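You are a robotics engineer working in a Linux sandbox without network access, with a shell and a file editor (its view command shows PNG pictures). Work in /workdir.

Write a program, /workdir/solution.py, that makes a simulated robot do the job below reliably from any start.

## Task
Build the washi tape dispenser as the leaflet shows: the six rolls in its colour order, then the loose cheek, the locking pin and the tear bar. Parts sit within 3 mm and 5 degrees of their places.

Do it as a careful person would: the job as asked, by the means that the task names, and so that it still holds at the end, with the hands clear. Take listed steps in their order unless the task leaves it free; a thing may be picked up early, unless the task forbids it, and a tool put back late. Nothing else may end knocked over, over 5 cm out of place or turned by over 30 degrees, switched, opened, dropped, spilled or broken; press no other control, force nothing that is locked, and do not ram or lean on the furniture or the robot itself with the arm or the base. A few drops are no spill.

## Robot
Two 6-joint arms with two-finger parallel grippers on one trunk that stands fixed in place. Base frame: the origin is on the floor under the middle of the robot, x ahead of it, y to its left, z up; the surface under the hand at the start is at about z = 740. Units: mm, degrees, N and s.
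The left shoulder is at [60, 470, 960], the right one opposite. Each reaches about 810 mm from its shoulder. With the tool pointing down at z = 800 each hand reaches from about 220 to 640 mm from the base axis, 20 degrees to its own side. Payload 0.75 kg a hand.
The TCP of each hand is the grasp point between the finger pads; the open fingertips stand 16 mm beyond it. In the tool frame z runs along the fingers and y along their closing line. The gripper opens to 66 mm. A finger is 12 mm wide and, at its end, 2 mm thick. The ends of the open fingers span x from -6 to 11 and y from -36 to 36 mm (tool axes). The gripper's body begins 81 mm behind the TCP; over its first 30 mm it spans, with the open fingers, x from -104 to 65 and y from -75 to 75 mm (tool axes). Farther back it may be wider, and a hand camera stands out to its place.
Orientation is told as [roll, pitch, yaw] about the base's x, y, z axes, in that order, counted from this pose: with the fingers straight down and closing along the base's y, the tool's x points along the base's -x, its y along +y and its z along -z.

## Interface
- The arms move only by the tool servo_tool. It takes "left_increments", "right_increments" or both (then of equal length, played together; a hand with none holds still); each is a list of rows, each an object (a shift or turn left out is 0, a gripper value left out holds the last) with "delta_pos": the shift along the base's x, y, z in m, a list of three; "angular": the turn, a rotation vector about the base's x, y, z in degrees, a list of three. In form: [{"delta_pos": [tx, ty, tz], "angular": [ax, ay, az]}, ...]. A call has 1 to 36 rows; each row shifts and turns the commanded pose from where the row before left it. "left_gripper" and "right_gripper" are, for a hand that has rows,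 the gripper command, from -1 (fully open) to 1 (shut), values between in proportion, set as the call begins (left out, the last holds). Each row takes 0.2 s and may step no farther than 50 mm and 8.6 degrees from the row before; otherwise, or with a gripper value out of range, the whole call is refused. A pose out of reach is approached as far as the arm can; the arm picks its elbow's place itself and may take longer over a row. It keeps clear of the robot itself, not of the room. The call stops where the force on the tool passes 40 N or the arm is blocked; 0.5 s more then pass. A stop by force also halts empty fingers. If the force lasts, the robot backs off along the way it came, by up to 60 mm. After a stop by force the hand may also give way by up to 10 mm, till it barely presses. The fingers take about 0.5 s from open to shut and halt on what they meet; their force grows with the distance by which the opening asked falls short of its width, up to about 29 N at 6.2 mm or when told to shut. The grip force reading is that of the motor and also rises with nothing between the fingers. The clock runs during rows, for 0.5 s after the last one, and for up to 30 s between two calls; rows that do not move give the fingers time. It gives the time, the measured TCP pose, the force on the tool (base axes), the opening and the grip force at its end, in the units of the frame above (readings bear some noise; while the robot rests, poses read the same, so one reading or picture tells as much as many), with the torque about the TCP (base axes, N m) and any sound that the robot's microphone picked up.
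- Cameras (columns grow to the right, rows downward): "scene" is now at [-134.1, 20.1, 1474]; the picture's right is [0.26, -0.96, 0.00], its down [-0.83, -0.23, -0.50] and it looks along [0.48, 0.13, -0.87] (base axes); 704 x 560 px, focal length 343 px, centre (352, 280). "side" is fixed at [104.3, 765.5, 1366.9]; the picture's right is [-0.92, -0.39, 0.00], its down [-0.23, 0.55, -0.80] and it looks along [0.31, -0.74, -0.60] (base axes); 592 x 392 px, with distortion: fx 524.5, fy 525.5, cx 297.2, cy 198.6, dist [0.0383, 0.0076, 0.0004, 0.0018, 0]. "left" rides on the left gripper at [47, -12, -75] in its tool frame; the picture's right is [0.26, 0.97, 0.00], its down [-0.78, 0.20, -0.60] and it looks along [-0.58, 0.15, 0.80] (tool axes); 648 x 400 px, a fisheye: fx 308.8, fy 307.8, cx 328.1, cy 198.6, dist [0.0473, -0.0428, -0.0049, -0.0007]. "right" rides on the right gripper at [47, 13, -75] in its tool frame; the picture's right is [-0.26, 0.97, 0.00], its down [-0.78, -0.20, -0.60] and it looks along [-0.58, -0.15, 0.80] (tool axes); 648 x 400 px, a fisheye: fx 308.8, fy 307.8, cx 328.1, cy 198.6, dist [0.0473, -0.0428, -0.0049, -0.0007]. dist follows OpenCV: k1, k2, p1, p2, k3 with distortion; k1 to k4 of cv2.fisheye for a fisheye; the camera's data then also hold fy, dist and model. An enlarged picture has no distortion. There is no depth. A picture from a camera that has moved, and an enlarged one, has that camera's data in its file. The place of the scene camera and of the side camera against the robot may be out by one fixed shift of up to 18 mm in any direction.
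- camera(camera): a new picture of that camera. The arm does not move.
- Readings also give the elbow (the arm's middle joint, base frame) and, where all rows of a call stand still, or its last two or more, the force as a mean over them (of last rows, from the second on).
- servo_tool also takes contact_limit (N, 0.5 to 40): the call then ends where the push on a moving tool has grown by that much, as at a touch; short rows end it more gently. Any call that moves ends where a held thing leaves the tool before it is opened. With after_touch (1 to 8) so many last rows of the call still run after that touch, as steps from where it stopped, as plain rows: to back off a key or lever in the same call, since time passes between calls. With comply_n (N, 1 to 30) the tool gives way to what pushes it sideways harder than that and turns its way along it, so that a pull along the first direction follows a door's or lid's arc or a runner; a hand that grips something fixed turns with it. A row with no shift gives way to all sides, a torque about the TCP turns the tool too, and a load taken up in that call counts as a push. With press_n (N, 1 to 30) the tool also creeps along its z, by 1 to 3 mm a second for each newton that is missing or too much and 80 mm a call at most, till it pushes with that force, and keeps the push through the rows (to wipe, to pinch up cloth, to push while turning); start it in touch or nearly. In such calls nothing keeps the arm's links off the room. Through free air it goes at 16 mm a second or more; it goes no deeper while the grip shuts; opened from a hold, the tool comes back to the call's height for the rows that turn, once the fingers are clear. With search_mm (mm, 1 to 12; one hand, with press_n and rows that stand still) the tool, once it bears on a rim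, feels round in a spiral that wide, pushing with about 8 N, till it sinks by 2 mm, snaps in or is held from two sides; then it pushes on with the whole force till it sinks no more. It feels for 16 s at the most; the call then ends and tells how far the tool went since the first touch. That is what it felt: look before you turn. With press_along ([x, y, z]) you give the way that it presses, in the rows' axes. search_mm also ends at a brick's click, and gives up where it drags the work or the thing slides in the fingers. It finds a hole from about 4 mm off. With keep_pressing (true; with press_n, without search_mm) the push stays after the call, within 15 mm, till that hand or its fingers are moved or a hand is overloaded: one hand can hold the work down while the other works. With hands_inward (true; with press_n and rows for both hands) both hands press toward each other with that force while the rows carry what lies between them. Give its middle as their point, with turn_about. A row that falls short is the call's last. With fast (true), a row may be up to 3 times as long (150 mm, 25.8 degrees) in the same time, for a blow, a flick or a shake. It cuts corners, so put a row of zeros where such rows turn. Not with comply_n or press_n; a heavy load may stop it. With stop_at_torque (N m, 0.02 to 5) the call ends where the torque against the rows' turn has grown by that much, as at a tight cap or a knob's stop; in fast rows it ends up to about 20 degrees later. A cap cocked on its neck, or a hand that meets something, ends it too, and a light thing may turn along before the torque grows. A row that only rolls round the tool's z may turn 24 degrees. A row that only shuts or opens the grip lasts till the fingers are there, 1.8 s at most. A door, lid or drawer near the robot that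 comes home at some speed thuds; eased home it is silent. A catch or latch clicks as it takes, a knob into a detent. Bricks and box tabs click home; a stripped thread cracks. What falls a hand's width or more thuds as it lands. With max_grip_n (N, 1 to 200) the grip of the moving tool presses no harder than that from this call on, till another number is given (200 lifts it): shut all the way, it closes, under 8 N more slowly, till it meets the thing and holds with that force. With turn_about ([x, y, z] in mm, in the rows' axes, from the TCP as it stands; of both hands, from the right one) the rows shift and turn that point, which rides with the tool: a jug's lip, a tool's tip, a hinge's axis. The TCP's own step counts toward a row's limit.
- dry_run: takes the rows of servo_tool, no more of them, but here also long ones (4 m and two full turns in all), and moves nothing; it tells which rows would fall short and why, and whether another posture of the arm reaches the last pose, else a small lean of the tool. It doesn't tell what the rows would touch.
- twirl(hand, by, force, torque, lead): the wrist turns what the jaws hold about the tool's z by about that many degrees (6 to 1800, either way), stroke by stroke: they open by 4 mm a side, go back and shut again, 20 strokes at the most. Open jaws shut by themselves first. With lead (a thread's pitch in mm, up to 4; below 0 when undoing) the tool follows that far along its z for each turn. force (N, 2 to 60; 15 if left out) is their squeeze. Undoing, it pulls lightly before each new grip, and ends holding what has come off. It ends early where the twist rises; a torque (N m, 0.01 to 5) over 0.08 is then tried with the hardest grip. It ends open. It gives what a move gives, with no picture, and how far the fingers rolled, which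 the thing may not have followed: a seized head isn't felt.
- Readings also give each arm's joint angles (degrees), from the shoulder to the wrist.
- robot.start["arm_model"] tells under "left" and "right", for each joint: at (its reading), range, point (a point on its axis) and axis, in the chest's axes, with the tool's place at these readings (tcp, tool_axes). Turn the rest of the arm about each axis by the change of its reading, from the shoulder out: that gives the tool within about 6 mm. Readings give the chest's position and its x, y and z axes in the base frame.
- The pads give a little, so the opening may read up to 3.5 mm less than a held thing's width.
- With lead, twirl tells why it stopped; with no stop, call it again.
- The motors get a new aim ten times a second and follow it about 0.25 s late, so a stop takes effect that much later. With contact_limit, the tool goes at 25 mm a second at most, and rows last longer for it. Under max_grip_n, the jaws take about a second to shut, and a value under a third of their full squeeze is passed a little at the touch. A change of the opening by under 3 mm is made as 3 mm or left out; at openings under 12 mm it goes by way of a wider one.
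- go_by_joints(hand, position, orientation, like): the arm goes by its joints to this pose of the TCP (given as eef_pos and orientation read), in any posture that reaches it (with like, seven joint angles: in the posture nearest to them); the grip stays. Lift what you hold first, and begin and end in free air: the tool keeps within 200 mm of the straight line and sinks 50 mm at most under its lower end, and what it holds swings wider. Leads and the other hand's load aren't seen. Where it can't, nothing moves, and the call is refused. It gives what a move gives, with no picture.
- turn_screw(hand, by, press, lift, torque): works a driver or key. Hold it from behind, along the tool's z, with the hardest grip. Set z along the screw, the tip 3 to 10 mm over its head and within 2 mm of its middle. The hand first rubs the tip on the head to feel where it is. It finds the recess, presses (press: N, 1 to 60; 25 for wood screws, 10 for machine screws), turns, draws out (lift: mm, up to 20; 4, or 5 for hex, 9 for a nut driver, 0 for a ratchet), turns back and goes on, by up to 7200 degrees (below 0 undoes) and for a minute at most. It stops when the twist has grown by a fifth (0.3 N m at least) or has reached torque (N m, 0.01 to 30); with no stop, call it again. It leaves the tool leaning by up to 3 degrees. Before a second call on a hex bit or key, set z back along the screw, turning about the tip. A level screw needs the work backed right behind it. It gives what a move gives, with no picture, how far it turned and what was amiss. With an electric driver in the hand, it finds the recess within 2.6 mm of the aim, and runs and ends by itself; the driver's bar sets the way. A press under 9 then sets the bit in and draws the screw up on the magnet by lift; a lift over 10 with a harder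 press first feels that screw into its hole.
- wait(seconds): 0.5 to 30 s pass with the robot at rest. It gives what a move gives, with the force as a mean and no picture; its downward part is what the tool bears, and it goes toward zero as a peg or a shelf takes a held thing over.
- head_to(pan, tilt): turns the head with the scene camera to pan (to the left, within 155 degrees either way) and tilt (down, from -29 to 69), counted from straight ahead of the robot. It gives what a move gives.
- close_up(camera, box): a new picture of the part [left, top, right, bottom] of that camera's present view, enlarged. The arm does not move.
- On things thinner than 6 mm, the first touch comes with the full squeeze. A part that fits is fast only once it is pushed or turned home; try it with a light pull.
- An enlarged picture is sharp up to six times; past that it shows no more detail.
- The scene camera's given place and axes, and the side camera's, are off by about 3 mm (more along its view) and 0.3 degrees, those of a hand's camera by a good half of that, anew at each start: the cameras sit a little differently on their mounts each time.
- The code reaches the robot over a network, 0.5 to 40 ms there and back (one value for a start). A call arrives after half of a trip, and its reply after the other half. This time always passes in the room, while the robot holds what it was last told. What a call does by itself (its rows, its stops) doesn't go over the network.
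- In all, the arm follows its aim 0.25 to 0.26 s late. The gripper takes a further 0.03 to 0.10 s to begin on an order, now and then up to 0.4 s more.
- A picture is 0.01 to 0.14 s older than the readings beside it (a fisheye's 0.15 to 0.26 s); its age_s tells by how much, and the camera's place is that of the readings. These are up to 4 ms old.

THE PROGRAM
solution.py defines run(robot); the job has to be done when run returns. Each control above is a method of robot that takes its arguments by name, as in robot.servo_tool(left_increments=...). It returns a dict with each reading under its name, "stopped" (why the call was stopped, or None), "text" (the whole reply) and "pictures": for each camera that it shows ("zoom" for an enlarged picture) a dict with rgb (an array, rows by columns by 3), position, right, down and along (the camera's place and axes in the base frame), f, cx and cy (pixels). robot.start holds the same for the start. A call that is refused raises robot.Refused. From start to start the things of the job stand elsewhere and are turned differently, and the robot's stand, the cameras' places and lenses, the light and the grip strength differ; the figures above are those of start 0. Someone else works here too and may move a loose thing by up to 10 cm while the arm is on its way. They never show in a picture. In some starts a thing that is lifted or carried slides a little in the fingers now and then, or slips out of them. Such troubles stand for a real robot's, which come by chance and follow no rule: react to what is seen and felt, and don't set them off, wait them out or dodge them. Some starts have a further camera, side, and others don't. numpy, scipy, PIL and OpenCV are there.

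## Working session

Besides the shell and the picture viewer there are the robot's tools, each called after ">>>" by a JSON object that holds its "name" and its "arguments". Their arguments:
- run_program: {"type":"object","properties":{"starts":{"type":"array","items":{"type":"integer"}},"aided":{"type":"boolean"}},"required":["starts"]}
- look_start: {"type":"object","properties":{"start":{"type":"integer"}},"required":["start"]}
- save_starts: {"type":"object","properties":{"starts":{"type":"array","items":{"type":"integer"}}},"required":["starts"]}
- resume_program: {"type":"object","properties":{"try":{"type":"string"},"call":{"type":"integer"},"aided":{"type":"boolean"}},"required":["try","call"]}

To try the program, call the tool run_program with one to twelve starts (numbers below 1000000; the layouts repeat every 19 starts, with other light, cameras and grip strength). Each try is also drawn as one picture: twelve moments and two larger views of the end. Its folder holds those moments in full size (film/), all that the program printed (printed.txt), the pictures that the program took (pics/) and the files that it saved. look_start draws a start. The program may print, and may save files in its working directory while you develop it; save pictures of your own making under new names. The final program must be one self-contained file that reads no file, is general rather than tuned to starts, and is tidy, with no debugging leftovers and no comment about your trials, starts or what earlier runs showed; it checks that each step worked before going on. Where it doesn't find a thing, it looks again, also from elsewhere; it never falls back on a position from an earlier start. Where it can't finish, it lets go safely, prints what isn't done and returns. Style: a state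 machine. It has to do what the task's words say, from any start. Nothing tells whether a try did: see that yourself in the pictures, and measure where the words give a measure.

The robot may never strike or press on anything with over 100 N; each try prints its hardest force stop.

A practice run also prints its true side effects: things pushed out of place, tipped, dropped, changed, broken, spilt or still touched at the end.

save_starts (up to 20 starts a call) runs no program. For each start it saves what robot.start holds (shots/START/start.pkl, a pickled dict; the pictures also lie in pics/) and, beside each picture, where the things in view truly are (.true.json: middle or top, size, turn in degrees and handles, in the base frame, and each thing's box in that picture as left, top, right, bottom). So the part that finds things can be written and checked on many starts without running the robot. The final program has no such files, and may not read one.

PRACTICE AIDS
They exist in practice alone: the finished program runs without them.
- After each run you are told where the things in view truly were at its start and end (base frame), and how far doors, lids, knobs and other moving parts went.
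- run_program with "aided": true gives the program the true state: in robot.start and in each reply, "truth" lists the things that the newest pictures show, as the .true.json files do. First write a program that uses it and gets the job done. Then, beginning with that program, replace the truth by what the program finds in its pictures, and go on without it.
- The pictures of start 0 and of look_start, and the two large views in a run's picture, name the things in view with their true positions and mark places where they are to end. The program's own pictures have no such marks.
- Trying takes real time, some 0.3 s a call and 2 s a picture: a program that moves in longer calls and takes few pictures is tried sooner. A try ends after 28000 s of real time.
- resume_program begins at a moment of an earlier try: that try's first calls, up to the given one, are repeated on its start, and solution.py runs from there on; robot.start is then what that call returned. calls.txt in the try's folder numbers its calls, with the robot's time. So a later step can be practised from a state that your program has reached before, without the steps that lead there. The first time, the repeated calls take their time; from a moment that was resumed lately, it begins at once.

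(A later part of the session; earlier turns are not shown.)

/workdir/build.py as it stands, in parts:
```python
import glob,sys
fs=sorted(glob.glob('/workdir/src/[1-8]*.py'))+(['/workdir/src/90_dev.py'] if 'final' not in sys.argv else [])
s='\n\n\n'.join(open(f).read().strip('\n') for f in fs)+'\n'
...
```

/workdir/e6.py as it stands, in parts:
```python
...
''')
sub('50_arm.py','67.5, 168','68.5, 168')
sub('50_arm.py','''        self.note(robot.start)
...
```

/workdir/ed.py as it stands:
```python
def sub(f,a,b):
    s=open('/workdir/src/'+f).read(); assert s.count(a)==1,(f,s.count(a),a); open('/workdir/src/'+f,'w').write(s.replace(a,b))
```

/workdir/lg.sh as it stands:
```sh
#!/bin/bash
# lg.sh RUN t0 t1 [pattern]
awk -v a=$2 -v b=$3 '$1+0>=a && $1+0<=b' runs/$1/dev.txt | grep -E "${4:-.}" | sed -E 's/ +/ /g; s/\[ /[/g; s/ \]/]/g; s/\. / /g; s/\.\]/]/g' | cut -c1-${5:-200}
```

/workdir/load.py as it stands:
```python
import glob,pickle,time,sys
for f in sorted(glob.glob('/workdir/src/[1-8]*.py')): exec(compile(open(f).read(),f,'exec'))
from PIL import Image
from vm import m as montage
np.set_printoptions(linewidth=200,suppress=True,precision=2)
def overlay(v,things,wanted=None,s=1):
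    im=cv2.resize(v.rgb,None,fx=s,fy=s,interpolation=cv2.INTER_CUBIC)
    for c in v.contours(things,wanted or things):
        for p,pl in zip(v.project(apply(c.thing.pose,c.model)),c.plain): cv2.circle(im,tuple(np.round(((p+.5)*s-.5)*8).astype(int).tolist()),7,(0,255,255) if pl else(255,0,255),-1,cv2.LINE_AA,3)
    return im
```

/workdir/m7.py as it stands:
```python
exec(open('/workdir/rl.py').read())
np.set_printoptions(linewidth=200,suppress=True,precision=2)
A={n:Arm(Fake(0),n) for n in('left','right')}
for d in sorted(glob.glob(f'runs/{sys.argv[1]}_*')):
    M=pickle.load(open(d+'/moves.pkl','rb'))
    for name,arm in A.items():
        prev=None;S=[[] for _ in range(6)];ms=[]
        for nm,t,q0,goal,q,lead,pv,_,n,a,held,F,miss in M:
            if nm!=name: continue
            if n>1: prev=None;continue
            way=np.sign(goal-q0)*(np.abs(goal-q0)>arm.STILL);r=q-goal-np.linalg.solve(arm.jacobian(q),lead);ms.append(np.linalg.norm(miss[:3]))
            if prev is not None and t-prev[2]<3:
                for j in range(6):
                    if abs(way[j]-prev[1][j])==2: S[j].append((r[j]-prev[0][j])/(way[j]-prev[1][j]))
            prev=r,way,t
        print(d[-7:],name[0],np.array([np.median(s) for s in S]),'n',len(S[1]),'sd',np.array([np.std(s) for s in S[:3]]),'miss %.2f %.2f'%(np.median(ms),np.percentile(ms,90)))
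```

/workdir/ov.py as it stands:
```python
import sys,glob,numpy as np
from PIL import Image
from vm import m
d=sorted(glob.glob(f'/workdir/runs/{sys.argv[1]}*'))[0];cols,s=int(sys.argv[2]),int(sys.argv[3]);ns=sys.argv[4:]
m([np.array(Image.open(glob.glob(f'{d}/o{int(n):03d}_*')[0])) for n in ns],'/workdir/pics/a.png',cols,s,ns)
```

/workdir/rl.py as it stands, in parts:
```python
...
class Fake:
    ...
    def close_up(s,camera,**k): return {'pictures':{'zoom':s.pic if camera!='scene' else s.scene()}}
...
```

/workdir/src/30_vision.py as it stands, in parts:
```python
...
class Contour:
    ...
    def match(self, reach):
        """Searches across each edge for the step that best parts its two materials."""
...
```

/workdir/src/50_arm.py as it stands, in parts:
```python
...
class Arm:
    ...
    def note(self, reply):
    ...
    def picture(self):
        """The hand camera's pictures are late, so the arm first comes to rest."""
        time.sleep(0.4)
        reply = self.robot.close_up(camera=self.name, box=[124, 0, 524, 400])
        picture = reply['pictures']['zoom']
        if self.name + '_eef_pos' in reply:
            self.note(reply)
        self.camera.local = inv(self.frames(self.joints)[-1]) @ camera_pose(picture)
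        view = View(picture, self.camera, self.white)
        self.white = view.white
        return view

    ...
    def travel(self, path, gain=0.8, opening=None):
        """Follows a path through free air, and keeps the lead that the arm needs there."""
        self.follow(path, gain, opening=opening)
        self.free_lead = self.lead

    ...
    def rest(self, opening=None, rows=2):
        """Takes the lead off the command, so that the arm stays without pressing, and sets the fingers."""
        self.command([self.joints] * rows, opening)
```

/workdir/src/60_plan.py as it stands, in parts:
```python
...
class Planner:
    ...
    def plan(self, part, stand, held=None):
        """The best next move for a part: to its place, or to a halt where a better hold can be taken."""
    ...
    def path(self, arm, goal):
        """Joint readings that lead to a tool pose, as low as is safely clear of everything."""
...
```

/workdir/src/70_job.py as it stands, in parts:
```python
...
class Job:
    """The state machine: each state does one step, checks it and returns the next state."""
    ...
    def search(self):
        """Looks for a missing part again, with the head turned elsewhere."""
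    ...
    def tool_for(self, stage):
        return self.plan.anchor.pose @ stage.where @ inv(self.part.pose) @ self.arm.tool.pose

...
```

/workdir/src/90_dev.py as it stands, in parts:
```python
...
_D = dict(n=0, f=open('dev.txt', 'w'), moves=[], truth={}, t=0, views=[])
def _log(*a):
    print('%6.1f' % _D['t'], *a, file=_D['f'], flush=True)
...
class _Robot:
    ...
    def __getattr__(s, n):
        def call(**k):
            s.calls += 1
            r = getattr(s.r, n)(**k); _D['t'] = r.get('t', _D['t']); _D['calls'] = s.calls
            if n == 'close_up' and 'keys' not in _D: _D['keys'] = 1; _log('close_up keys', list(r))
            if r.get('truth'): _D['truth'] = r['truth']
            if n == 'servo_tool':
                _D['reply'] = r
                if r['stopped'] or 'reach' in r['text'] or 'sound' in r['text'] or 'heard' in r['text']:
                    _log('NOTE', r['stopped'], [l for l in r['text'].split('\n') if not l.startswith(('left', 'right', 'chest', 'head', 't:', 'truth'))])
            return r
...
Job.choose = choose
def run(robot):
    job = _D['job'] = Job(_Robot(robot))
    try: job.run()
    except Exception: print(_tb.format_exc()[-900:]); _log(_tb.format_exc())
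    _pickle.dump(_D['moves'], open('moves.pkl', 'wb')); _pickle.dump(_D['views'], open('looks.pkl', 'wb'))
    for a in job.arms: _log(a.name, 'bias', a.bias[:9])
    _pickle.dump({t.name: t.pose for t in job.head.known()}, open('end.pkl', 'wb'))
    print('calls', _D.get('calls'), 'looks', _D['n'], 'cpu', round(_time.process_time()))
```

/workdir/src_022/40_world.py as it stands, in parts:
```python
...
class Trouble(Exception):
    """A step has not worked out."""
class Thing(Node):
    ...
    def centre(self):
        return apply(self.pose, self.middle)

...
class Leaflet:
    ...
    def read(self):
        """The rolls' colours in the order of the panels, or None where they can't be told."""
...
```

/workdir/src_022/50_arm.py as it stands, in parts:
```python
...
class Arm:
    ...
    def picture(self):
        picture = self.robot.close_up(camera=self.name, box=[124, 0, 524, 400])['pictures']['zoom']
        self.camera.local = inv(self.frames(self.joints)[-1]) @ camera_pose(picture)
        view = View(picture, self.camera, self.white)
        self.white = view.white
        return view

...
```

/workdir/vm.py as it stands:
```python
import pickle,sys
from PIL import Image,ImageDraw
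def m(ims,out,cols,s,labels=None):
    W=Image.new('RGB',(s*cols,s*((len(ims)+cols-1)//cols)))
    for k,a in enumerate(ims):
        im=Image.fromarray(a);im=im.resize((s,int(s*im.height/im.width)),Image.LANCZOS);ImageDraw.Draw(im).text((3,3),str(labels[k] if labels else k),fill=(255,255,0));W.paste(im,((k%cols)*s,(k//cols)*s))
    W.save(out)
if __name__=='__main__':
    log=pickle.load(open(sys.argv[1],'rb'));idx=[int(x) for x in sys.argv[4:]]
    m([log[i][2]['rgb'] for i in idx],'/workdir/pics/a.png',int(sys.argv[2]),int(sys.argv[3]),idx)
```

>>> {"name": "run_program", "arguments": {"starts": [58,59,60,62,63,65,67,68,70,71,72,73]}}

```text
start 58: the program ran to its end; ended at 808 s after 548 calls; force stops 0; side effects: none; picture: runs/023_start58/film.png
truly, at the start (base frame, mm): dispenser stand middle [354.0, 106.0, 782.0], turned -93.0 degrees; washi roll middle [290.0, -133.0, 767.0], turned -116.0 degrees; washi roll middle [301.0, 322.0, 767.0], turned -62.0 degrees; washi roll middle [249.0, 419.0, 767.0], turned -62.0 degrees; washi roll middle [266.0, -183.0, 767.0], turned -116.0 degrees; washi roll middle [275.0, 370.0, 767.0], turned -62.0 degrees; washi roll middle [314.0, -84.0, 767.0], turned -116.0 degrees; loose cheek middle [472.0, -116.0, 776.0], turned -80.0 degrees; locking pin middle [384.0, 258.0, 790.0], turned -117.0 degrees; tear bar middle [428.0, 345.0, 776.0], turned -117.0 degrees; roll rest middle [290.0, -133.0, 745.0], turned -116.0 degrees; parts block middle [418.0, 325.0, 753.0], turned -117.0 degrees; roll rest middle [275.0, 370.0, 745.0], turned -62.0 degrees; leaflet middle [659.0, 93.0, 873.0], turned -89.0 degrees
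truly, at the end (base frame, mm): dispenser stand middle [354.0, 106.0, 782.0], turned -93.0 degrees; washi roll middle [364.0, 158.0, 794.0], turned -3.0 degrees; washi roll middle [363.0, 142.0, 794.0], turned -3.0 degrees; washi roll middle [362.0, 126.0, 794.0], turned -3.0 degrees; washi roll middle [361.0, 111.0, 794.0], turned -3.0 degrees; washi roll middle [361.0, 95.0, 794.0], turned -3.0 degrees; washi roll middle [360.0, 79.0, 794.0], turned -3.0 degrees; loose cheek middle [349.0, 64.0, 788.0], turned -93.0 degrees; locking pin middle [358.0, 51.0, 798.0], turned -97.0 degrees; tear bar middle [323.0, 120.0, 800.0], turned -93.0 degrees; roll rest middle [278.0, 372.0, 745.0], turned -62.0 degrees; parts block middle [418.0, 325.0, 753.0], turned -117.0 degrees; roll rest middle [293.0, -135.0, 745.0], turned -117.0 degrees
The dispenser is built.
calls 548 looks 78 cpu 115

start 59: the program ran to its end; ended at 851 s after 572 calls; force stops 0; side effects: none; picture: runs/023_start59/film.png
truly, at the start (base frame, mm): dispenser stand middle [496.0, 44.0, 782.0], turned -81.0 degrees; washi roll middle [556.0, -205.0, 767.0], turned -75.0 degrees; washi roll middle [347.0, 129.0, 767.0], turned -14.0 degrees; washi roll middle [240.0, 155.0, 767.0], turned -14.0 degrees; washi roll middle [570.0, -259.0, 767.0], turned -75.0 degrees; washi roll middle [293.0, 142.0, 767.0], turned -14.0 degrees; washi roll middle [541.0, -152.0, 767.0], turned -75.0 degrees; loose cheek middle [647.0, -92.0, 776.0], turned -49.0 degrees; locking pin middle [448.0, 203.0, 790.0], turned -42.0 degrees; tear bar middle [375.0, 269.0, 776.0], turned -42.0 degrees; roll rest middle [293.0, 142.0, 745.0], turned -14.0 degrees; parts block middle [392.0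, 254.0, 753.0], turned -42.0 degrees; leaflet middle [603.0, 332.0, 873.0], turned -30.0 degrees
truly, at the end (base frame, mm): dispenser stand middle [446.0, 54.0, 782.0], turned -81.0 degrees; washi roll middle [446.0, 106.0, 794.0], turned 9.0 degrees; washi roll middle [448.0, 91.0, 794.0], turned 8.0 degrees; washi roll middle [450.0, 75.0, 794.0], turned 8.0 degrees; washi roll middle [453.0, 59.0, 794.0], turned 9.0 degrees; washi roll middle [455.0, 43.0, 794.0], turned 9.0 degrees; washi roll middle [457.0, 28.0, 794.0], turned 9.0 degrees; loose cheek middle [450.0, 11.0, 788.0], turned -82.0 degrees; locking pin middle [462.0, 0.0, 798.0], turned 67.0 degrees; tear bar middle [413.0, 60.0, 800.0], turned -82.0 degrees; parts block middle [392.0, 254.0, 753.0], turned -42.0 degrees; leaflet middle [603.0, 332.0, 873.0], turned -30.0 degrees; roll rest middle [294.0, 144.0, 745.0], turned -14.0 degrees
The dispenser is built.
calls 572 looks 77 cpu 110

start 60: the program ran to its end; ended at 939 s after 614 calls; force stops 0; side effects: none; picture: runs/023_start60/film.png
truly, at the start (base frame, mm): dispenser stand middle [387.0, -21.0, 782.0], turned -48.0 degrees; washi roll middle [243.0, -319.0, 767.0], turned -79.0 degrees; washi roll middle [266.0, 126.0, 767.0], turned -82.0 degrees; washi roll middle [251.0, 235.0, 767.0], turned -82.0 degrees; washi roll middle [254.0, -373.0, 767.0], turned -79.0 degrees; washi roll middle [258.0, 180.0, 767.0], turned -82.0 degrees; washi roll middle [233.0, -265.0, 767.0], turned -79.0 degrees; loose cheek middle [435.0, -264.0, 776.0], turned -101.0 degrees; locking pin middle [388.0, 171.0, 790.0], turned -90.0 degrees; tear bar middle [389.0, 269.0, 776.0], turned -90.0 degrees;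 roll rest middle [258.0, 180.0, 745.0], turned -82.0 degrees; parts block middle [389.0, 246.0, 753.0], turned -90.0 degrees; leaflet middle [673.0, -35.0, 873.0], turned -83.0 degrees; roll rest middle [243.0, -319.0, 745.0], turned -79.0 degrees
truly, at the end (base frame, mm): dispenser stand middle [366.0, 16.0, 782.0], turned -48.0 degrees; washi roll middle [336.0, 59.0, 794.0], turned 42.0 degrees; washi roll middle [346.0, 48.0, 794.0], turned 42.0 degrees; washi roll middle [356.0, 37.0, 794.0], turned -138.0 degrees; washi roll middle [367.0, 26.0, 794.0], turned 42.0 degrees; washi roll middle [378.0, 13.0, 794.0], turned 52.0 degrees; washi roll middle [389.0, 1.0, 794.0], turned 42.0 degrees; loose cheek middle [392.0, -18.0, 788.0], turned -48.0 degrees; locking pin middle [409.0, -20.0, 798.0], turned 16.0 degrees; tear bar middle [334.0, 3.0, 800.0], turned 132.0 degrees; roll rest middle [230.0, -323.0, 745.0], turned -74.0 degrees; parts block middle [389.0, 246.0, 753.0], turned -90.0 degrees; roll rest middle [260.0, 181.0, 745.0], turned -81.0 degrees
The dispenser is built.
calls 614 looks 85 cpu 127

start 62: the program ran to its end; ended at 899 s after 591 calls; force stops 0; side effects: none; picture: runs/023_start62/film.png
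truly, at the start (base frame, mm): dispenser stand middle [469.0, 38.0, 782.0], turned -15.0 degrees; washi roll middle [387.0, -257.0, 767.0], turned -93.0 degrees; washi roll middle [416.0, 270.0, 767.0], turned -54.0 degrees; washi roll middle [351.0, 359.0, 767.0], turned -54.0 degrees; washi roll middle [384.0, -312.0, 767.0], turned -93.0 degrees; washi roll middle [384.0, 314.0, 767.0], turned -54.0 degrees; washi roll middle [390.0, -202.0, 767.0], turned -93.0 degrees; loose cheek middle [578.0, -92.0, 776.0], turned -97.0 degrees; locking pin middle [631.0, 275.0, 790.0], turned -90.0 degrees; tear bar middle [630.0, 373.0, 776.0], turned -90.0 degrees; roll rest middle [384.0, 314.0, 745.0], turned -54.0 degrees; roll rest middle [387.0, -257.0, 745.0], turned -93.0 degrees; parts block middle [631.0, 350.0, 753.0], turned -90.0 degrees
truly, at the end (base frame, mm): dispenser stand middle [389.0, 15.0, 782.0], turned -16.0 degrees; washi roll middle [341.0, 36.0, 794.0], turned 75.0 degrees; washi roll middle [356.0, 32.0, 794.0], turned -105.0 degrees; washi roll middle [371.0, 28.0, 794.0], turned -106.0 degrees; washi roll middle [386.0, 23.0, 794.0], turned 74.0 degrees; washi roll middle [401.0, 19.0, 794.0], turned -106.0 degrees; washi roll middle [416.0, 15.0, 794.0], turned 75.0 degrees; loose cheek middle [430.0, 1.0, 788.0], turned -16.0 degrees; locking pin middle [444.0, 7.0, 798.0], turned -95.0 degrees; tear bar middle [369.0, -12.0, 800.0], turned -15.0 degrees; roll rest middle [385.0, 316.0, 745.0], turned -54.0 degrees; roll rest middle [388.0, -257.0, 745.0], turned -93.0 degrees; parts block middle [628.0, 351.0, 753.0], turned -90.0 degrees
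The dispenser is built.
calls 591 looks 82 cpu 120

start 63: the program ran to its end; ended at 904 s after 622 calls; force stops 0; side effects: none; picture: runs/023_start63/film.png
truly, at the start (base frame, mm): dispenser stand middle [396.0, 57.0, 782.0], turned -44.0 degrees; washi roll middle [250.0, -263.0, 767.0], turned -79.0 degrees; washi roll middle [297.0, 246.0, 767.0], turned -109.0 degrees; washi roll middle [333.0, 350.0, 767.0], turned -109.0 degrees; washi roll middle [260.0, -317.0, 767.0], turned -79.0 degrees; washi roll middle [315.0, 298.0, 767.0], turned -109.0 degrees; washi roll middle [240.0, -209.0, 767.0], turned -79.0 degrees; loose cheek middle [495.0, -201.0, 776.0], turned -51.0 degrees; locking pin middle [430.0, 250.0, 790.0], turned -98.0 degrees; tear bar middle [443.0, 348.0, 776.0], turned -98.0 degrees; roll rest middle [250.0, -263.0, 745.0], turned -79.0 degrees; roll rest middle [315.0, 298.0, 745.0], turned -109.0 degrees; leaflet middle [682.0, -40.0, 873.0], turned -90.0 degrees; parts block middle [440.0, 325.0, 753.0], turned -98.0 degrees
truly, at the end (base frame, mm): dispenser stand middle [396.0, 57.0, 782.0], turned -44.0 degrees; washi roll middle [363.0, 98.0, 794.0], turned 46.0 degrees; washi roll middle [374.0, 88.0, 794.0], turned 46.0 degrees; washi roll middle [385.0, 77.0, 794.0], turned 46.0 degrees; washi roll middle [397.0, 66.0, 794.0], turned 46.0 degrees; washi roll middle [409.0, 54.0, 794.0], turned -134.0 degrees; washi roll middle [420.0, 44.0, 794.0], turned 46.0 degrees; loose cheek middle [425.0, 25.0, 788.0], turned -44.0 degrees; locking pin middle [441.0, 24.0, 798.0], turned 56.0 degrees; tear bar middle [365.0, 43.0, 800.0], turned -44.0 degrees; roll rest middle [312.0,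 298.0, 745.0], turned -109.0 degrees; parts block middle [439.0, 326.0, 753.0], turned -98.0 degrees; roll rest middle [248.0, -263.0, 745.0], turned -78.0 degrees
The dispenser is built.
calls 622 looks 83 cpu 120

start 65: the program ran to its end; ended at 906 s after 624 calls; force stops 0; side effects: none; picture: runs/023_start65/film.png
truly, at the start (base frame, mm): dispenser stand middle [470.0, 52.0, 782.0], turned 10.0 degrees; washi roll middle [383.0, -336.0, 767.0], turned -108.0 degrees; washi roll middle [343.0, 256.0, 767.0], turned -58.0 degrees; washi roll middle [285.0, 350.0, 767.0], turned -58.0 degrees; washi roll middle [366.0, -389.0, 767.0], turned -108.0 degrees; washi roll middle [314.0, 303.0, 767.0], turned -58.0 degrees; washi roll middle [399.0, -284.0, 767.0], turned -108.0 degrees; loose cheek middle [389.0, -179.0, 776.0], turned -63.0 degrees; locking pin middle [484.0, 171.0, 790.0], turned -98.0 degrees; tear bar middle [498.0, 268.0, 776.0], turned -98.0 degrees; roll rest middle [314.0, 303.0, 745.0], turned -58.0 degrees; parts block middle [495.0, 246.0, 753.0], turned -98.0 degrees; roll rest middle [383.0, -336.0, 745.0], turned -108.0 degrees
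truly, at the end (base frame, mm): dispenser stand middle [355.0, -16.0, 782.0], turned 9.0 degrees; washi roll middle [303.0, -17.0, 794.0], turned 99.0 degrees; washi roll middle [319.0, -15.0, 794.0], turned -81.0 degrees; washi roll middle [334.0, -12.0, 794.0], turned -81.0 degrees; washi roll middle [349.0, -10.0, 794.0], turned 99.0 degrees; washi roll middle [365.0, -7.0, 794.0], turned -81.0 degrees; washi roll middle [380.0, -5.0, 794.0], turned 99.0 degrees; loose cheek middle [398.0, -12.0, 788.0], turned 9.0 degrees; locking pin middle [408.0, 0.0, 798.0], turned -14.0 degrees; tear bar middle [349.0, -50.0, 800.0], turned 9.0 degrees; roll rest middle [315.0, 303.0, 745.0], turned -58.0 degrees; roll rest middle [386.0, -337.0, 745.0], turned -108.0 degrees; parts block middle [494.0, 246.0, 753.0], turned -98.0 degrees
The dispenser is built.
calls 624 looks 80 cpu 121

start 67: the program ran to its end; ended at 867 s after 591 calls; force stops 0; side effects: none; picture: runs/023_start67/film.png
truly, at the start (base frame, mm): dispenser stand middle [466.0, 13.0, 782.0], turned 94.0 degrees; washi roll middle [356.0, -252.0, 767.0], turned -101.0 degrees; washi roll middle [325.0, 210.0, 767.0], turned -90.0 degrees; washi roll middle [326.0, 320.0, 767.0], turned -90.0 degrees; washi roll middle [346.0, -306.0, 767.0], turned -101.0 degrees; washi roll middle [326.0, 265.0, 767.0], turned -90.0 degrees; washi roll middle [367.0, -198.0, 767.0], turned -101.0 degrees; loose cheek middle [479.0, -204.0, 776.0], turned -107.0 degrees; locking pin middle [506.0, 194.0, 790.0], turned -98.0 degrees; tear bar middle [520.0, 291.0, 776.0], turned -98.0 degrees; roll rest middle [356.0, -252.0, 745.0], turned -101.0 degrees; roll rest middle [326.0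, 265.0, 745.0], turned -90.0 degrees; parts block middle [516.0, 269.0, 753.0], turned -98.0 degrees; leaflet middle [711.0, 138.0, 873.0], turned -96.0 degrees
truly, at the end (base frame, mm): dispenser stand middle [341.0, -44.0, 782.0], turned 95.0 degrees; washi roll middle [338.0, -96.0, 794.0], turned 5.0 degrees; washi roll middle [337.0, -80.0, 794.0], turned 5.0 degrees; washi roll middle [335.0, -64.0, 794.0], turned 5.0 degrees; washi roll middle [334.0, -49.0, 794.0], turned 5.0 degrees; washi roll middle [333.0, -33.0, 794.0], turned 5.0 degrees; washi roll middle [332.0, -17.0, 794.0], turned 5.0 degrees; loose cheek middle [340.0, -1.0, 788.0], turned 95.0 degrees; locking pin middle [330.0, 11.0, 798.0], turned -123.0 degrees; tear bar middle [374.0, -53.0, 800.0], turned -85.0 degrees; roll rest middle [327.0, 266.0, 745.0], turned -91.0 degrees; roll rest middle [360.0, -253.0, 745.0], turned -101.0 degrees; parts block middle [517.0, 269.0, 753.0], turned -98.0 degrees
The dispenser is built.
calls 591 looks 77 cpu 118

start 68: the program ran to its end; ended at 896 s after 614 calls; force stops 0; side effects: none; picture: runs/023_start68/film.png
truly, at the start (base frame, mm): dispenser stand middle [498.0, 59.0, 782.0], turned -76.0 degrees; washi roll middle [256.0, -111.0, 767.0], turned -114.0 degrees; washi roll middle [285.0, 160.0, 767.0], turned -124.0 degrees; washi roll middle [347.0, 251.0, 767.0], turned -124.0 degrees; washi roll middle [233.0, -161.0, 767.0], turned -115.0 degrees; washi roll middle [316.0, 205.0, 767.0], turned -124.0 degrees; washi roll middle [279.0, -61.0, 767.0], turned -114.0 degrees; loose cheek middle [372.0, -202.0, 776.0], turned -124.0 degrees; locking pin middle [517.0, 291.0, 790.0], turned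 -76.0 degrees; tear bar middle [493.0, 386.0, 776.0], turned -76.0 degrees; roll rest middle [256.0, -111.0, 745.0], turned -114.0 degrees; roll rest middle [316.0, 205.0, 745.0], turned -124.0 degrees; parts block middle [498.0, 365.0, 753.0], turned -76.0 degrees; leaflet middle [723.0, 105.0, 873.0], turned -92.0 degrees
truly, at the end (base frame, mm): dispenser stand middle [410.0, 79.0, 782.0], turned -76.0 degrees; washi roll middle [405.0, 130.0, 794.0], turned 14.0 degrees; washi roll middle [408.0, 116.0, 794.0], turned 14.0 degrees; washi roll middle [412.0, 100.0, 794.0], turned 11.0 degrees; washi roll middle [416.0, 85.0, 794.0], turned 14.0 degrees; washi roll middle [420.0, 69.0, 794.0], turned 14.0 degrees; washi roll middle [423.0, 54.0, 794.0], turned 14.0 degrees; loose cheek middle [417.0, 36.0, 788.0], turned -76.0 degrees; locking pin middle [430.0, 27.0, 798.0], turned 28.0 degrees; tear bar middle [376.0, 83.0, 800.0], turned 103.0 degrees; parts block middle [498.0, 365.0, 753.0], turned -76.0 degrees; roll rest middle [317.0, 205.0, 745.0], turned -124.0 degrees; roll rest middle [262.0, -114.0, 745.0], turned -115.0 degrees
The dispenser is built.
calls 614 looks 84 cpu 122

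start 70: the program ran to its end; ended at 924 s after 624 calls; force stops 0; side effects: none; picture: runs/023_start70/film.png
truly, at the start (base frame, mm): dispenser stand middle [475.0, 6.0, 782.0], turned 145.0 degrees; washi roll middle [422.0, -269.0, 767.0], turned -104.0 degrees; washi roll middle [372.0, 189.0, 767.0], turned -101.0 degrees; washi roll middle [393.0, 297.0, 767.0], turned -101.0 degrees; washi roll middle [409.0, -323.0, 767.0], turned -104.0 degrees; washi roll middle [383.0, 243.0, 767.0], turned -101.0 degrees; washi roll middle [435.0, -216.0, 767.0], turned -104.0 degrees; loose cheek middle [575.0, -234.0, 776.0], turned -105.0 degrees; locking pin middle [587.0, 155.0, 790.0], turned -97.0 degrees; tear bar middle [598.0, 252.0, 776.0], turned -97.0 degrees; roll rest middle [422.0, -269.0, 745.0], turned -104.0 degrees; roll rest middle [383.0, 243.0, 745.0], turned -101.0 degrees; parts block middle [595.0, 230.0, 753.0], turned -97.0 degrees
truly, at the end (base frame, mm): dispenser stand middle [383.0, -44.0, 782.0], turned 145.0 degrees; washi roll middle [421.0, -79.0, 794.0], turned -125.0 degrees; washi roll middle [408.0, -70.0, 794.0], turned -125.0 degrees; washi roll middle [395.0, -61.0, 794.0], turned -124.0 degrees; washi roll middle [382.0, -52.0, 794.0], turned 55.0 degrees; washi roll middle [369.0, -43.0, 794.0], turned 55.0 degrees; washi roll middle [357.0, -35.0, 794.0], turned -124.0 degrees; loose cheek middle [349.0, -17.0, 788.0], turned 145.0 degrees; locking pin middle [333.0, -19.0, 798.0], turned 177.0 degrees; tear bar middle [410.0, -24.0, 800.0], turned -35.0 degrees; roll rest middle [421.0, -269.0, 745.0], turned -105.0 degrees; roll rest middle [379.0, 244.0, 745.0], turned -101.0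 degrees
[cheek c479 n60] release: the right arm cannot reach there
The dispenser is built.
calls 624 looks 79 cpu 117

start 71: the program ran to its end; ended at 948 s after 649 calls; force stops 0; side effects: none; picture: runs/023_start71/film.png
truly, at the start (base frame, mm): dispenser stand middle [513.0, 42.0, 782.0], turned -19.0 degrees; washi roll middle [609.0, -238.0, 767.0], turned -58.0 degrees; washi roll middle [312.0, 19.0, 767.0], turned -43.0 degrees; washi roll middle [232.0, 95.0, 767.0], turned -43.0 degrees; washi roll middle [638.0, -285.0, 767.0], turned -58.0 degrees; washi roll middle [272.0, 57.0, 767.0], turned -43.0 degrees; washi roll middle [579.0, -192.0, 767.0], turned -58.0 degrees; loose cheek middle [688.0, -113.0, 776.0], turned -28.0 degrees; locking pin middle [457.0, 298.0, 790.0], turned -22.0 degrees; tear bar middle [366.0, 335.0, 776.0], turned -22.0 degrees; roll rest middle [272.0, 57.0, 745.0], turned -43.0 degrees; parts block middle [387.0, 327.0, 753.0], turned -22.0 degrees; roll rest middle [609.0, -238.0, 745.0], turned -58.0 degrees
truly, at the end (base frame, mm): dispenser stand middle [468.0, 18.0, 782.0], turned -19.0 degrees; washi roll middle [422.0, 41.0, 794.0], turned 71.0 degrees; washi roll middle [436.0, 37.0, 794.0], turned 71.0 degrees; washi roll middle [451.0, 32.0, 794.0], turned 71.0 degrees; washi roll middle [465.0, 27.0, 794.0], turned 71.0 degrees; washi roll middle [481.0, 21.0, 794.0], turned 71.0 degrees; washi roll middle [495.0, 16.0, 794.0], turned 71.0 degrees; loose cheek middle [508.0, 2.0, 788.0], turned -19.0 degrees; locking pin middle [522.0, 8.0, 798.0], turned 74.0 degrees; tear bar middle [445.0, -7.0, 800.0], turned -19.0 degrees; parts block middle [387.0, 326.0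, 753.0], turned -22.0 degrees
The dispenser is built.
calls 649 looks 88 cpu 120

start 72: the program ran to its end; ended at 946 s after 655 calls; force stops 0; side effects: none; picture: runs/023_start72/film.png
truly, at the start (base frame, mm): dispenser stand middle [471.0, 49.0, 782.0], turned -144.0 degrees; washi roll middle [333.0, -238.0, 767.0], turned -104.0 degrees; washi roll middle [308.0, 231.0, 767.0], turned -76.0 degrees; washi roll middle [280.0, 337.0, 767.0], turned -76.0 degrees; washi roll middle [319.0, -291.0, 767.0], turned -104.0 degrees; washi roll middle [294.0, 284.0, 767.0], turned -76.0 degrees; washi roll middle [346.0, -184.0, 767.0], turned -104.0 degrees; loose cheek middle [481.0, -170.0, 776.0], turned -72.0 degrees; locking pin middle [497.0, 199.0, 790.0], turned -86.0 degrees; tear bar middle [490.0, 297.0, 776.0], turned -86.0 degrees; roll rest middle [294.0, 284.0, 745.0], turned -76.0 degrees; roll rest middle [333.0, -238.0, 745.0], turned -104.0 degrees; parts block middle [492.0, 275.0, 753.0], turned -86.0 degrees; leaflet middle [719.0, 59.0, 873.0], turned -92.0 degrees
truly, at the end (base frame, mm): dispenser stand middle [356.0, 17.0, 782.0], turned -144.0 degrees; washi roll middle [402.0, 41.0, 794.0], turned -54.0 degrees; washi roll middle [390.0, 32.0, 794.0], turned -54.0 degrees; washi roll middle [376.0, 22.0, 794.0], turned -54.0 degrees; washi roll middle [364.0, 13.0, 794.0], turned 126.0 degrees; washi roll middle [351.0, 4.0, 794.0], turned -54.0 degrees; washi roll middle [339.0, -4.0, 794.0], turned -54.0 degrees; loose cheek middle [320.0, -6.0, 788.0], turned -144.0 degrees; locking pin middle [315.0, -21.0, 798.0], turned -68.0 degrees; tear bar middle [348.0, 51.0, 800.0], turned 36.0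 degrees; roll rest middle [289.0, 283.0, 745.0], turned -75.0 degrees; roll rest middle [330.0, -237.0, 745.0], turned -106.0 degrees; parts block middle [489.0, 275.0, 753.0], turned -86.0 degrees
The dispenser is built.
calls 655 looks 84 cpu 131

start 73: the program ran to its end; ended at 1032 s after 716 calls; force stops 0; side effects: none; picture: runs/023_start73/film.png
truly, at the start (base frame, mm): dispenser stand middle [528.0, -29.0, 782.0], turned 63.0 degrees; washi roll middle [411.0, -292.0, 767.0], turned -94.0 degrees; washi roll middle [337.0, 183.0, 767.0], turned -91.0 degrees; washi roll middle [340.0, 293.0, 767.0], turned -91.0 degrees; washi roll middle [407.0, -347.0, 767.0], turned -94.0 degrees; washi roll middle [339.0, 238.0, 767.0], turned -91.0 degrees; washi roll middle [414.0, -237.0, 767.0], turned -94.0 degrees; loose cheek middle [535.0, -258.0, 776.0], turned -82.0 degrees; locking pin middle [477.0, 238.0, 790.0], turned -77.0 degrees; tear bar middle [455.0, 334.0, 776.0], turned -77.0 degrees; roll rest middle [411.0, -292.0, 745.0], turned -94.0 degrees; roll rest middle [339.0, 238.0, 745.0], turned -91.0 degrees; parts block middle [460.0, 312.0, 753.0], turned -77.0 degrees
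truly, at the end (base frame, mm): dispenser stand middle [343.0, -43.0, 782.0], turned 65.0 degrees; washi roll middle [315.0, -87.0, 794.0], turned -25.0 degrees; washi roll middle [322.0, -73.0, 794.0], turned -26.0 degrees; washi roll middle [328.0, -59.0, 794.0], turned -26.0 degrees; washi roll middle [335.0, -45.0, 794.0], turned -25.0 degrees; washi roll middle [342.0, -30.0, 794.0], turned -25.0 degrees; washi roll middle [348.0, -16.0, 794.0], turned -26.0 degrees; loose cheek middle [364.0, -6.0, 788.0], turned 65.0 degrees; locking pin middle [361.0, 10.0, 798.0], turned -39.0 degrees; tear bar middle [367.0, -68.0, 800.0], turned -115.0 degrees; roll rest middle [406.0, -291.0, 745.0], turned -93.0 degrees; parts block middle [460.0, 313.0, 753.0], turned -77.0 degrees; roll rest middle [340.0, 238.0, 745.0], turned -90.0 degrees
The dispenser is built.
calls 716 looks 93 cpu 144
```

```bash
cd /workdir; cp -r src src_023; cat > fin.py <<'E'
import sys,re,glob
for d in sorted(glob.glob(f'/workdir/runs/{sys.argv[1]}_*')):
    L=open(d+'/dev.txt').read().split('\n');l=[x for x in L if ' inspect ' in x and '==' not in x][-1]
    v=re.findall(r'(\w+)(?: roll| bar)? \[ *(-?[\d.]+) +(-?[\d.]+) +(-?[\d.]+)',l)
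    print(d.split('start')[1],' '.join('%.1f'%float(x[1]) for x in v),'| false',sum('feel False' in x for x in L),'picks',sum('== pick' in x for x in L),'low',[x.split()[2] for x in L if ' look ' in x and any(float(s)<0.6 for s in re.findall(r' (\d\.\d\d)/',x)[:1])])
E
python3 fin.py 023; grep -h 'close_up keys' runs/023_start58/dev.txt; python3 m7.py 023 | awk '{print $(NF-1),$NF}' | tr '\n' ';'; ./lg.sh 023_start70 660 720 | tail -14
```

```text
58 0.2 -0.4 0.0 -0.6 -0.0 0.2 0.1 -0.2 -0.2 | false 0 picks 9 low []
59 -0.2 -0.8 0.2 -0.0 0.9 0.0 -0.2 0.3 0.8 | false 0 picks 9 low []
60 -0.4 -1.0 -1.6 -2.1 -0.1 -0.0 0.4 0.1 0.5 | false 2 picks 10 low []
62 0.5 -0.2 -0.6 -0.1 -0.6 -0.2 -0.2 1.1 0.2 | false 0 picks 9 low []
63 -0.2 -0.9 -1.4 1.1 0.5 0.0 0.3 0.1 0.4 | false 1 picks 10 low []
65 0.7 -0.0 -0.6 -0.9 -0.0 -0.4 -0.5 0.1 0.9 | false 0 picks 9 low []
67 -0.5 -0.8 -0.1 0.5 -0.1 -0.2 -0.4 -0.3 -0.1 | false 0 picks 9 low []
68 -0.1 -0.7 -1.1 -0.8 0.7 0.3 0.2 -0.9 -0.1 | false 4 picks 9 low []
70 0.1 -0.4 -0.4 -0.6 0.3 -0.5 -0.3 0.3 0.5 | false 0 picks 9 low []
71 0.7 0.0 -0.5 -0.9 0.5 -0.2 -0.3 -0.0 -1.2 | false 1 picks 9 low []
72 0.2 -0.5 0.9 0.3 0.5 -0.2 0.2 0.4 -1.0 | false 0 picks 9 low []
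73 0.4 -0.3 -0.9 -1.3 -0.3 0.1 -0.1 0.5 -0.4 | false 0 picks 11 low []
  18.0 close_up keys ['stopped', 'text', '1.51 times; it has an f, cx and cy of its own', 'pictures']
0.94 1.96;1.03 1.91;0.98 2.58;1.15 2.32;0.98 2.07;1.02 2.15;1.08 2.65;1.05 2.23;1.26 2.53;1.48 2.68;1.22 2.68;1.04 2.29;1.15 2.92;0.98 1.92;0.89 2.79;1.07 3.36;1.33 4.02;1.08 2.79;1.68 3.84;1.15 2.48;1.43 2.90;1.06 2.07;1.20 2.41;1.08 2.27; 679.5 look 59 c462 | sta 0.90/652 || grip [0 0.2 -0.1 0 0.1 0.1] tool [-0.4 0.2 -0.8 -0.2 -0.5 0] at [50.3 6.9 55.8] [0.3 0.7 0.2] w 15.6
 682.7 feel True 2 [-0.7 0.4 -0.9 -0.2 -0.1 -0.1] F [6.4, 9.8, -0.7]
 682.7 look 60 c465 | sta 0.79/725 || grip [0.1 -0.1 0.2 0 -0.1 -0] tool [0.4 0 0.8 0.2 0.3 0] at [42.4 6.9 56] [0 -0.2 -0] w 15.6
 682.7 == release cheek call 465
 699.7 feel True 13 [-0.8 -0.5 -3 -0.2 0.1 0.1] F [-0.8, -1.8, -2.5]
 699.7 TROUBLE Trouble('the right arm cannot reach there')
 699.7 == recover cheek call 479
 715.3 travel right 70 miss [3.6 3.6 1.5 0.2 -0.2 -0.1] lead [-1.4 0.7 -14.3 -0.2 -0.5 -0]
 715.3 == choose cheek call 481
 715.3 inspect 61 blue roll [0.1 -0 0] yellow roll [-0.4 -0 0] red roll [-0.5 0 -0] green roll [-0.5 0 -0] purple roll [0.3 0 -0] orange roll [-0.4 -0 0] cheek [-0.2 0 0]
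 715.3 found 62 [-0 0 -5.4 0 -0.2 0] missing []
 715.3 == prepare pin call 486
 715.3 plan left 0.6 stand [55.2 7 14] lean 14 14 cpu 0.2
 715.3 == pick pin call 486
```

View /workdir/runs/023_start60/film.png

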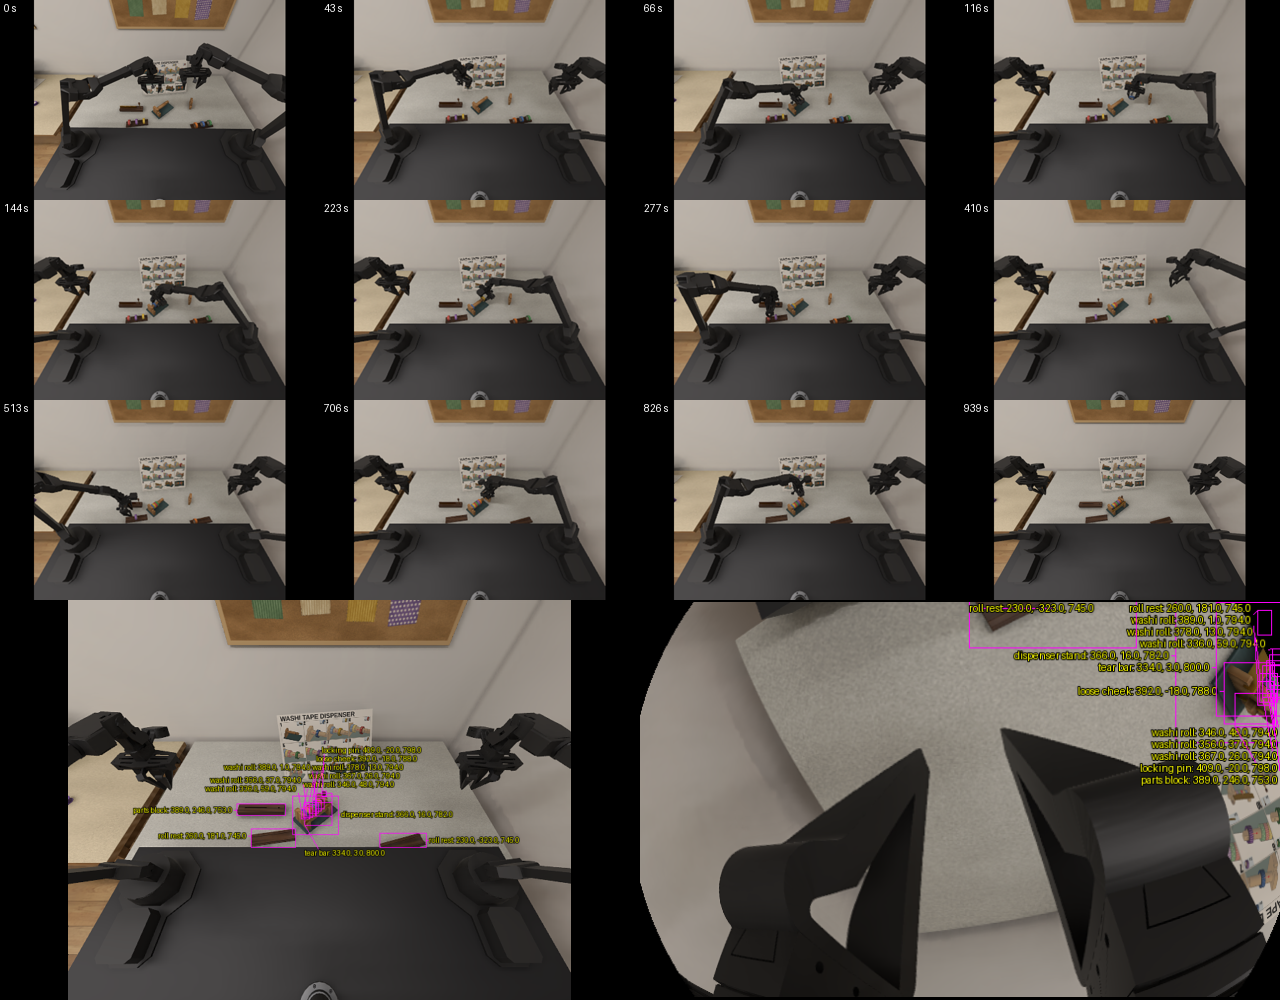

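```bash
cd /workdir; python3 - <<'E'
import sys,re,glob,numpy as np
for d in sorted(glob.glob('/workdir/runs/02[023]_*')):
    part='';out=[];new=False
    for l in open(d+'/dev.txt'):
        m=re.match(r' *[\d.]+ == (\w+) (.*) call',l)
        if m:
            part=m[2][:3]
            if m[1]=='carry': new=True
        m=re.search(r'look (\d+) .*grip \[([^\]]*)\]',l)
        if m:
            g=np.array(m[2].split(),float)
            if np.hypot(g[0],g[2])>2.8 or abs(g[4])>4: out.append(f"{part}{m[1]}{'*' if new else ''}({g[0]:.0f},{g[2]:.0f},{g[4]:.0f})")
            new=False
    print(d[14:17],d.split('start')[1],*out)
E
grep -h NOTE runs/02[023]_*/dev.txt | cut -c1-200 | sed -E 's/^ *[0-9.]+ //' | sort | uniq -c | sort -rn | head
```

```text
020 0
020 1
020 10
020 5
020 6
020 8
022 38
022 40 yel17*(-0,-6,-7)
022 41 gre40*(-0,4,4)
022 42 tea100*(-2,-2,1) tea102(1,-5,1) tea103(-1,5,-2)
022 43
022 45 ora60*(-0,-5,-3) pin80*(4,-15,1)
022 47 che70*(-4,-0,0)
022 50 che59*(-0,-3,0) pin67*(-1,-3,0) tea76*(-3,-1,1) tea77(1,-6,1) tea78(-1,5,-1)
022 52 pin73*(-1,3,-1) pin77(1,-4,-0) tea95*(9,1,0) tea96(-6,-7,0) tea98*(-2,5,-0)
022 54 blu8*(2,-2,-3)
022 55 tea86*(-4,-2,2)
022 56 pin73*(1,-4,1) tea82*(-2,-3,1)
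023 58 ora48*(1,-3,-1) pin63*(-0,-4,2)
023 59
023 60 blu8*(3,-6,-2) yel16*(-2,-2,-2) pur49(-1,1,-6) ora54*(-0,-5,-1)
023 62 pur45(-0,-1,-6) tea78(4,-0,-1) tea79(-4,0,1)
023 63
023 65
023 67
023 68 blu12(2,-4,0) blu16(-2,3,-1)
023 70 che55*(-0,1,-8)
023 71 blu8*(-0,-3,2) pur46*(-1,-5,0)
023 72 pin67*(-0,-4,0)
023 73 blu8*(1,-5,-3) tea84*(2,2,-0) tea85(2,6,-1) tea90(1,2,-4)
      1 NOTE stopped in row 3 (left hand): the held thing left the tool; the commanded pose is now the measured one ['stopped in row 3 (left hand): the held thing left the tool; the commanded pose is n
```

```bash
cd /workdir; grep -l 'left the tool' runs/*/dev.txt; f=$(grep -l 'left the tool' runs/02[023]*/dev.txt); grep -B12 -A12 'left the tool' $f | sed -E 's/ +/ /g; s/\[ /[/g; s/ \]/]/g; s/\. / /g; s/\.\]/]/g' | cut -c1-190
```

```text
runs/020_start10/dev.txt
 711.9 feel True 4 [-0.3 0 -0.3 -0.1 -0.1 -0.2] F [-7.0, 3.5, -1.5]
 722.4 travel left 37 miss [0.1 -1 -1.8 -0.1 -0.1 -0.1] lead [1.5 0.2 -13.2 0.3 -0.5 0.4]
 722.4 == choose pin call 503
 722.4 inspect 70 blue roll [-0.1 0.2 0.3] yellow roll [-0.6 0.2 0.2] red roll [-0.8 -0.2 0] green roll [-0.6 -0 0.4] purple roll [-0.2 0 0.3] orange roll [0.1 0.1 0.3] cheek [0 0.7 0.6]
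 722.4 found 71 [-0 0 -12.1 0.2 -0.1 -0] missing []
 722.4 == prepare pin call 508
 722.4 plan left 0.0 stand [55.2 7 13.5] lean 1 1 cpu 0.2
 722.4 == pick pin call 508
 732.9 travel left 36 miss [0 1.2 2.2 0 -0.3 0.5] lead [1.5 -0.8 -14.9 0.2 -0.3 -0]
 732.9 look 72 c511 | pin 0.76/51 [15.5 2 1.8 1 6.4 -0.5] w 43.5
 736.4 look 73 c514 | pin 0.89/177 [-2.7 -0.2 -3.3 -0.5 -0.7 -0.2] w 43.5
 745.7 feel True 8 [-0.2 0.2 0.4 0.2 0.1 -0.2] F [-6.2, 3.4, 0.1]
 750.5 NOTE stopped in row 3 (left hand): the held thing left the tool; the commanded pose is now the measured one ['stopped in row 3 (left hand): the held thing left the tool; the commanded
 750.5 TROUBLE Trouble('the left arm stopped: stopped in row 3 (left hand): the held thing left the tool; the commanded pose is now the measured one')
 750.5 == recover pin call 526
 761.0 feel True 8 [0.8 -0.4 0.6 -0.1 -0.3 -0] F [1.0, -1.1, -2.9]
 771.2 travel left 37 miss [1.5 -2.5 -0.1 0.1 0.3 -0.2] lead [3.4 0.3 -11 -0 -1.2 0.3]
 771.2 == choose pin call 538
 771.2 inspect 74 blue roll [-0.1 0.2 0.3] yellow roll [-0.6 0.2 0.2] red roll [-0.8 -0.2 0] green roll [-0.7 0 0.4] purple roll [-0.4 0.1 0.3] orange roll [0 0.1 0.2] cheek [-0 0.7 0.6]
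 771.2 found 75 [-0 0 -12.1 0.2 -0.1 -0] missing []
 771.2 == prepare pin call 543
 771.2 plan left 0.0 stand [55.2 7 13.5] lean 4 1 cpu 0.2
 771.2 == pick pin call 543
 782.7 travel left 40 miss [1 2 1 -0.2 -0.7 0.3] lead [2.7 -1.3 -11.9 0.1 -0.6 0.1]
 782.7 look 76 c546 | pin 0.78/92 [5.1 -0.6 2.3 0.6 1.5 -0.4] w 44.0
 785.9 look 77 c549 | pin 0.79/161 [-0.7 -1.7 1.8 0.9 2 -0.1] w 44.0
```

```bash
cd /workdir; cat > mvd.py <<'E'
# things that changed place between looks without being the part in work
exec(open('/workdir/rl.py').read())
names=[t.name for t in Job(Fake(0)).head.things]
for d in sorted(sum([glob.glob(f'runs/{r}_*') for r in sys.argv[1:]],[])):
    LL=pickle.load(open(d+'/looks.pkl','rb'));out=[]
    for a,b in zip(LL,LL[1:]):
        for k,((la,pa),(lb,pb)) in enumerate(zip(a['things'],b['things'])):
            if la is not None and lb is not None and pa is None and pb is None and np.linalg.norm(la[:2,3]-lb[:2,3])>14 and names[k]!='rest':
                out.append(f"{names[k][:5]}@{b['n']}:{np.linalg.norm(la[:2,3]-lb[:2,3]):.0f}")
    print(d[5:8],d.split('start')[1],*out)
E
python3 mvd.py 022 023; python3 ov.py 022_start55 4 330 3 4; cp pics/a.png /tmp/1.png; python3 ov.py 022_start45 4 330 3 4; python3 -c "
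from PIL import Image
a,b=Image.open('/tmp/1.png'),Image.open('pics/a.png');c=Image.new('RGB',(1320,330));c.paste(a.crop((0,0,660,330)),(0,0));c.paste(b.crop((0,0,660,330)),(660,0));c.save('pics/a.png')"
```

```text
022 38
022 40 stand@6:47
022 41 stand@6:73 stand@9:81
022 42 stand@6:108 stand@15:35
022 43 stand@6:85
022 45 stand@7:92 stand@10:155
022 47 stand@6:101
022 50 stand@6:122
022 52 stand@6:57
022 54 stand@6:191
022 55 stand@7:70 stand@10:165
022 56 stand@6:88
023 58
023 59 stand@6:51
023 60 stand@6:43
023 62 stand@6:84
023 63
023 65 stand@6:134
023 67 stand@6:138
023 68 stand@6:91
023 70 stand@6:105
023 71 stand@6:51
023 72 stand@6:120
023 73 stand@6:186
```

View /workdir/pics/a.png

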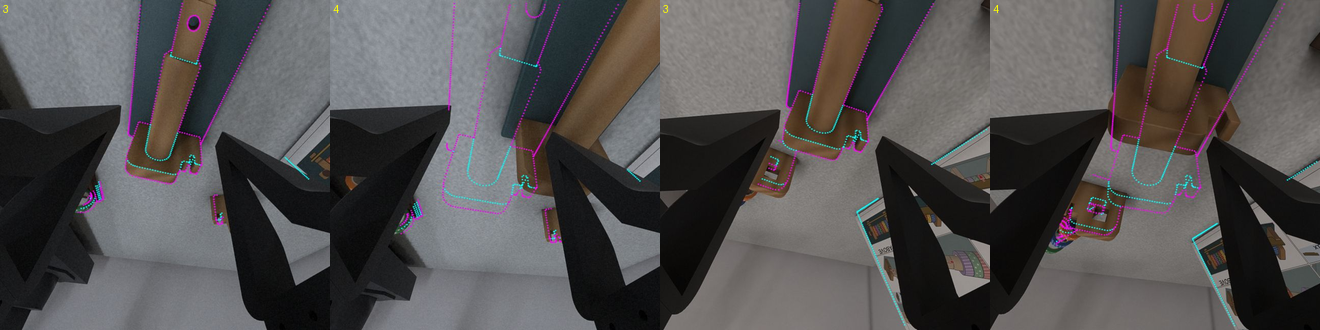

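```bash
cd /workdir; python3 - <<'E'
from ed import sub
sub('50_arm.py','''        reply = self.robot.close_up(camera=self.name, box=[124, 0, 524, 400])
        picture = reply['pictures']['zoom']
        if self.name + '_eef_pos' in reply:
            self.note(reply)
''','''        picture = self.robot.close_up(camera=self.name, box=[124, 0, 524, 400])['pictures']['zoom']
''')
sub('90_dev.py','''            if n == 'close_up' and 'keys' not in _D: _D['keys'] = 1; _log('close_up keys', list(r))
''','')
sub('90_dev.py','''def run(robot):
''','''DROP = [0, 1, 2, 6, 7]
if DROP:
    TROUBLES = 40
    _carry, _choose2 = Job.carry, Job.choose
    def carry(s):
        if s.part not in _D['dropped']:
            _D['dropped'].append(s.part); arm = s.arm; path = s.planner.path(arm, s.tool_for(s.plan.route[0])); share = _D['rng'].uniform(0.05, 1)
            arm.travel(path[:max(int(share * len(path)), 1)]); _log('DROP', s.part.name, round(share, 2), s.part.centre)
            arm.rest(66, 3); arm.rest(0, 4); raise Trouble('dropped at %s' % s.part.centre.round())
        return _carry(s)
    def choose(s):
        if 'rng' not in _D:
            _D['rng'], _D['dropped'] = np.random.default_rng(int(abs(s.robot.start['left_eef_pos'][0]) * 10)), []
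            s.order = [s.order[k] for k in DROP]
        for p in [p for p in s.order if s.tries[p] >= 5 and p not in s.done and p.parent is not s.stand]:
            s.order.remove(p); print('GAVE UP', p.name)
        return _choose2(s)
    Job.carry, Job.choose = carry, choose
def run(robot):
''')
E
python3 build.py
```

```text
1958 lines
```

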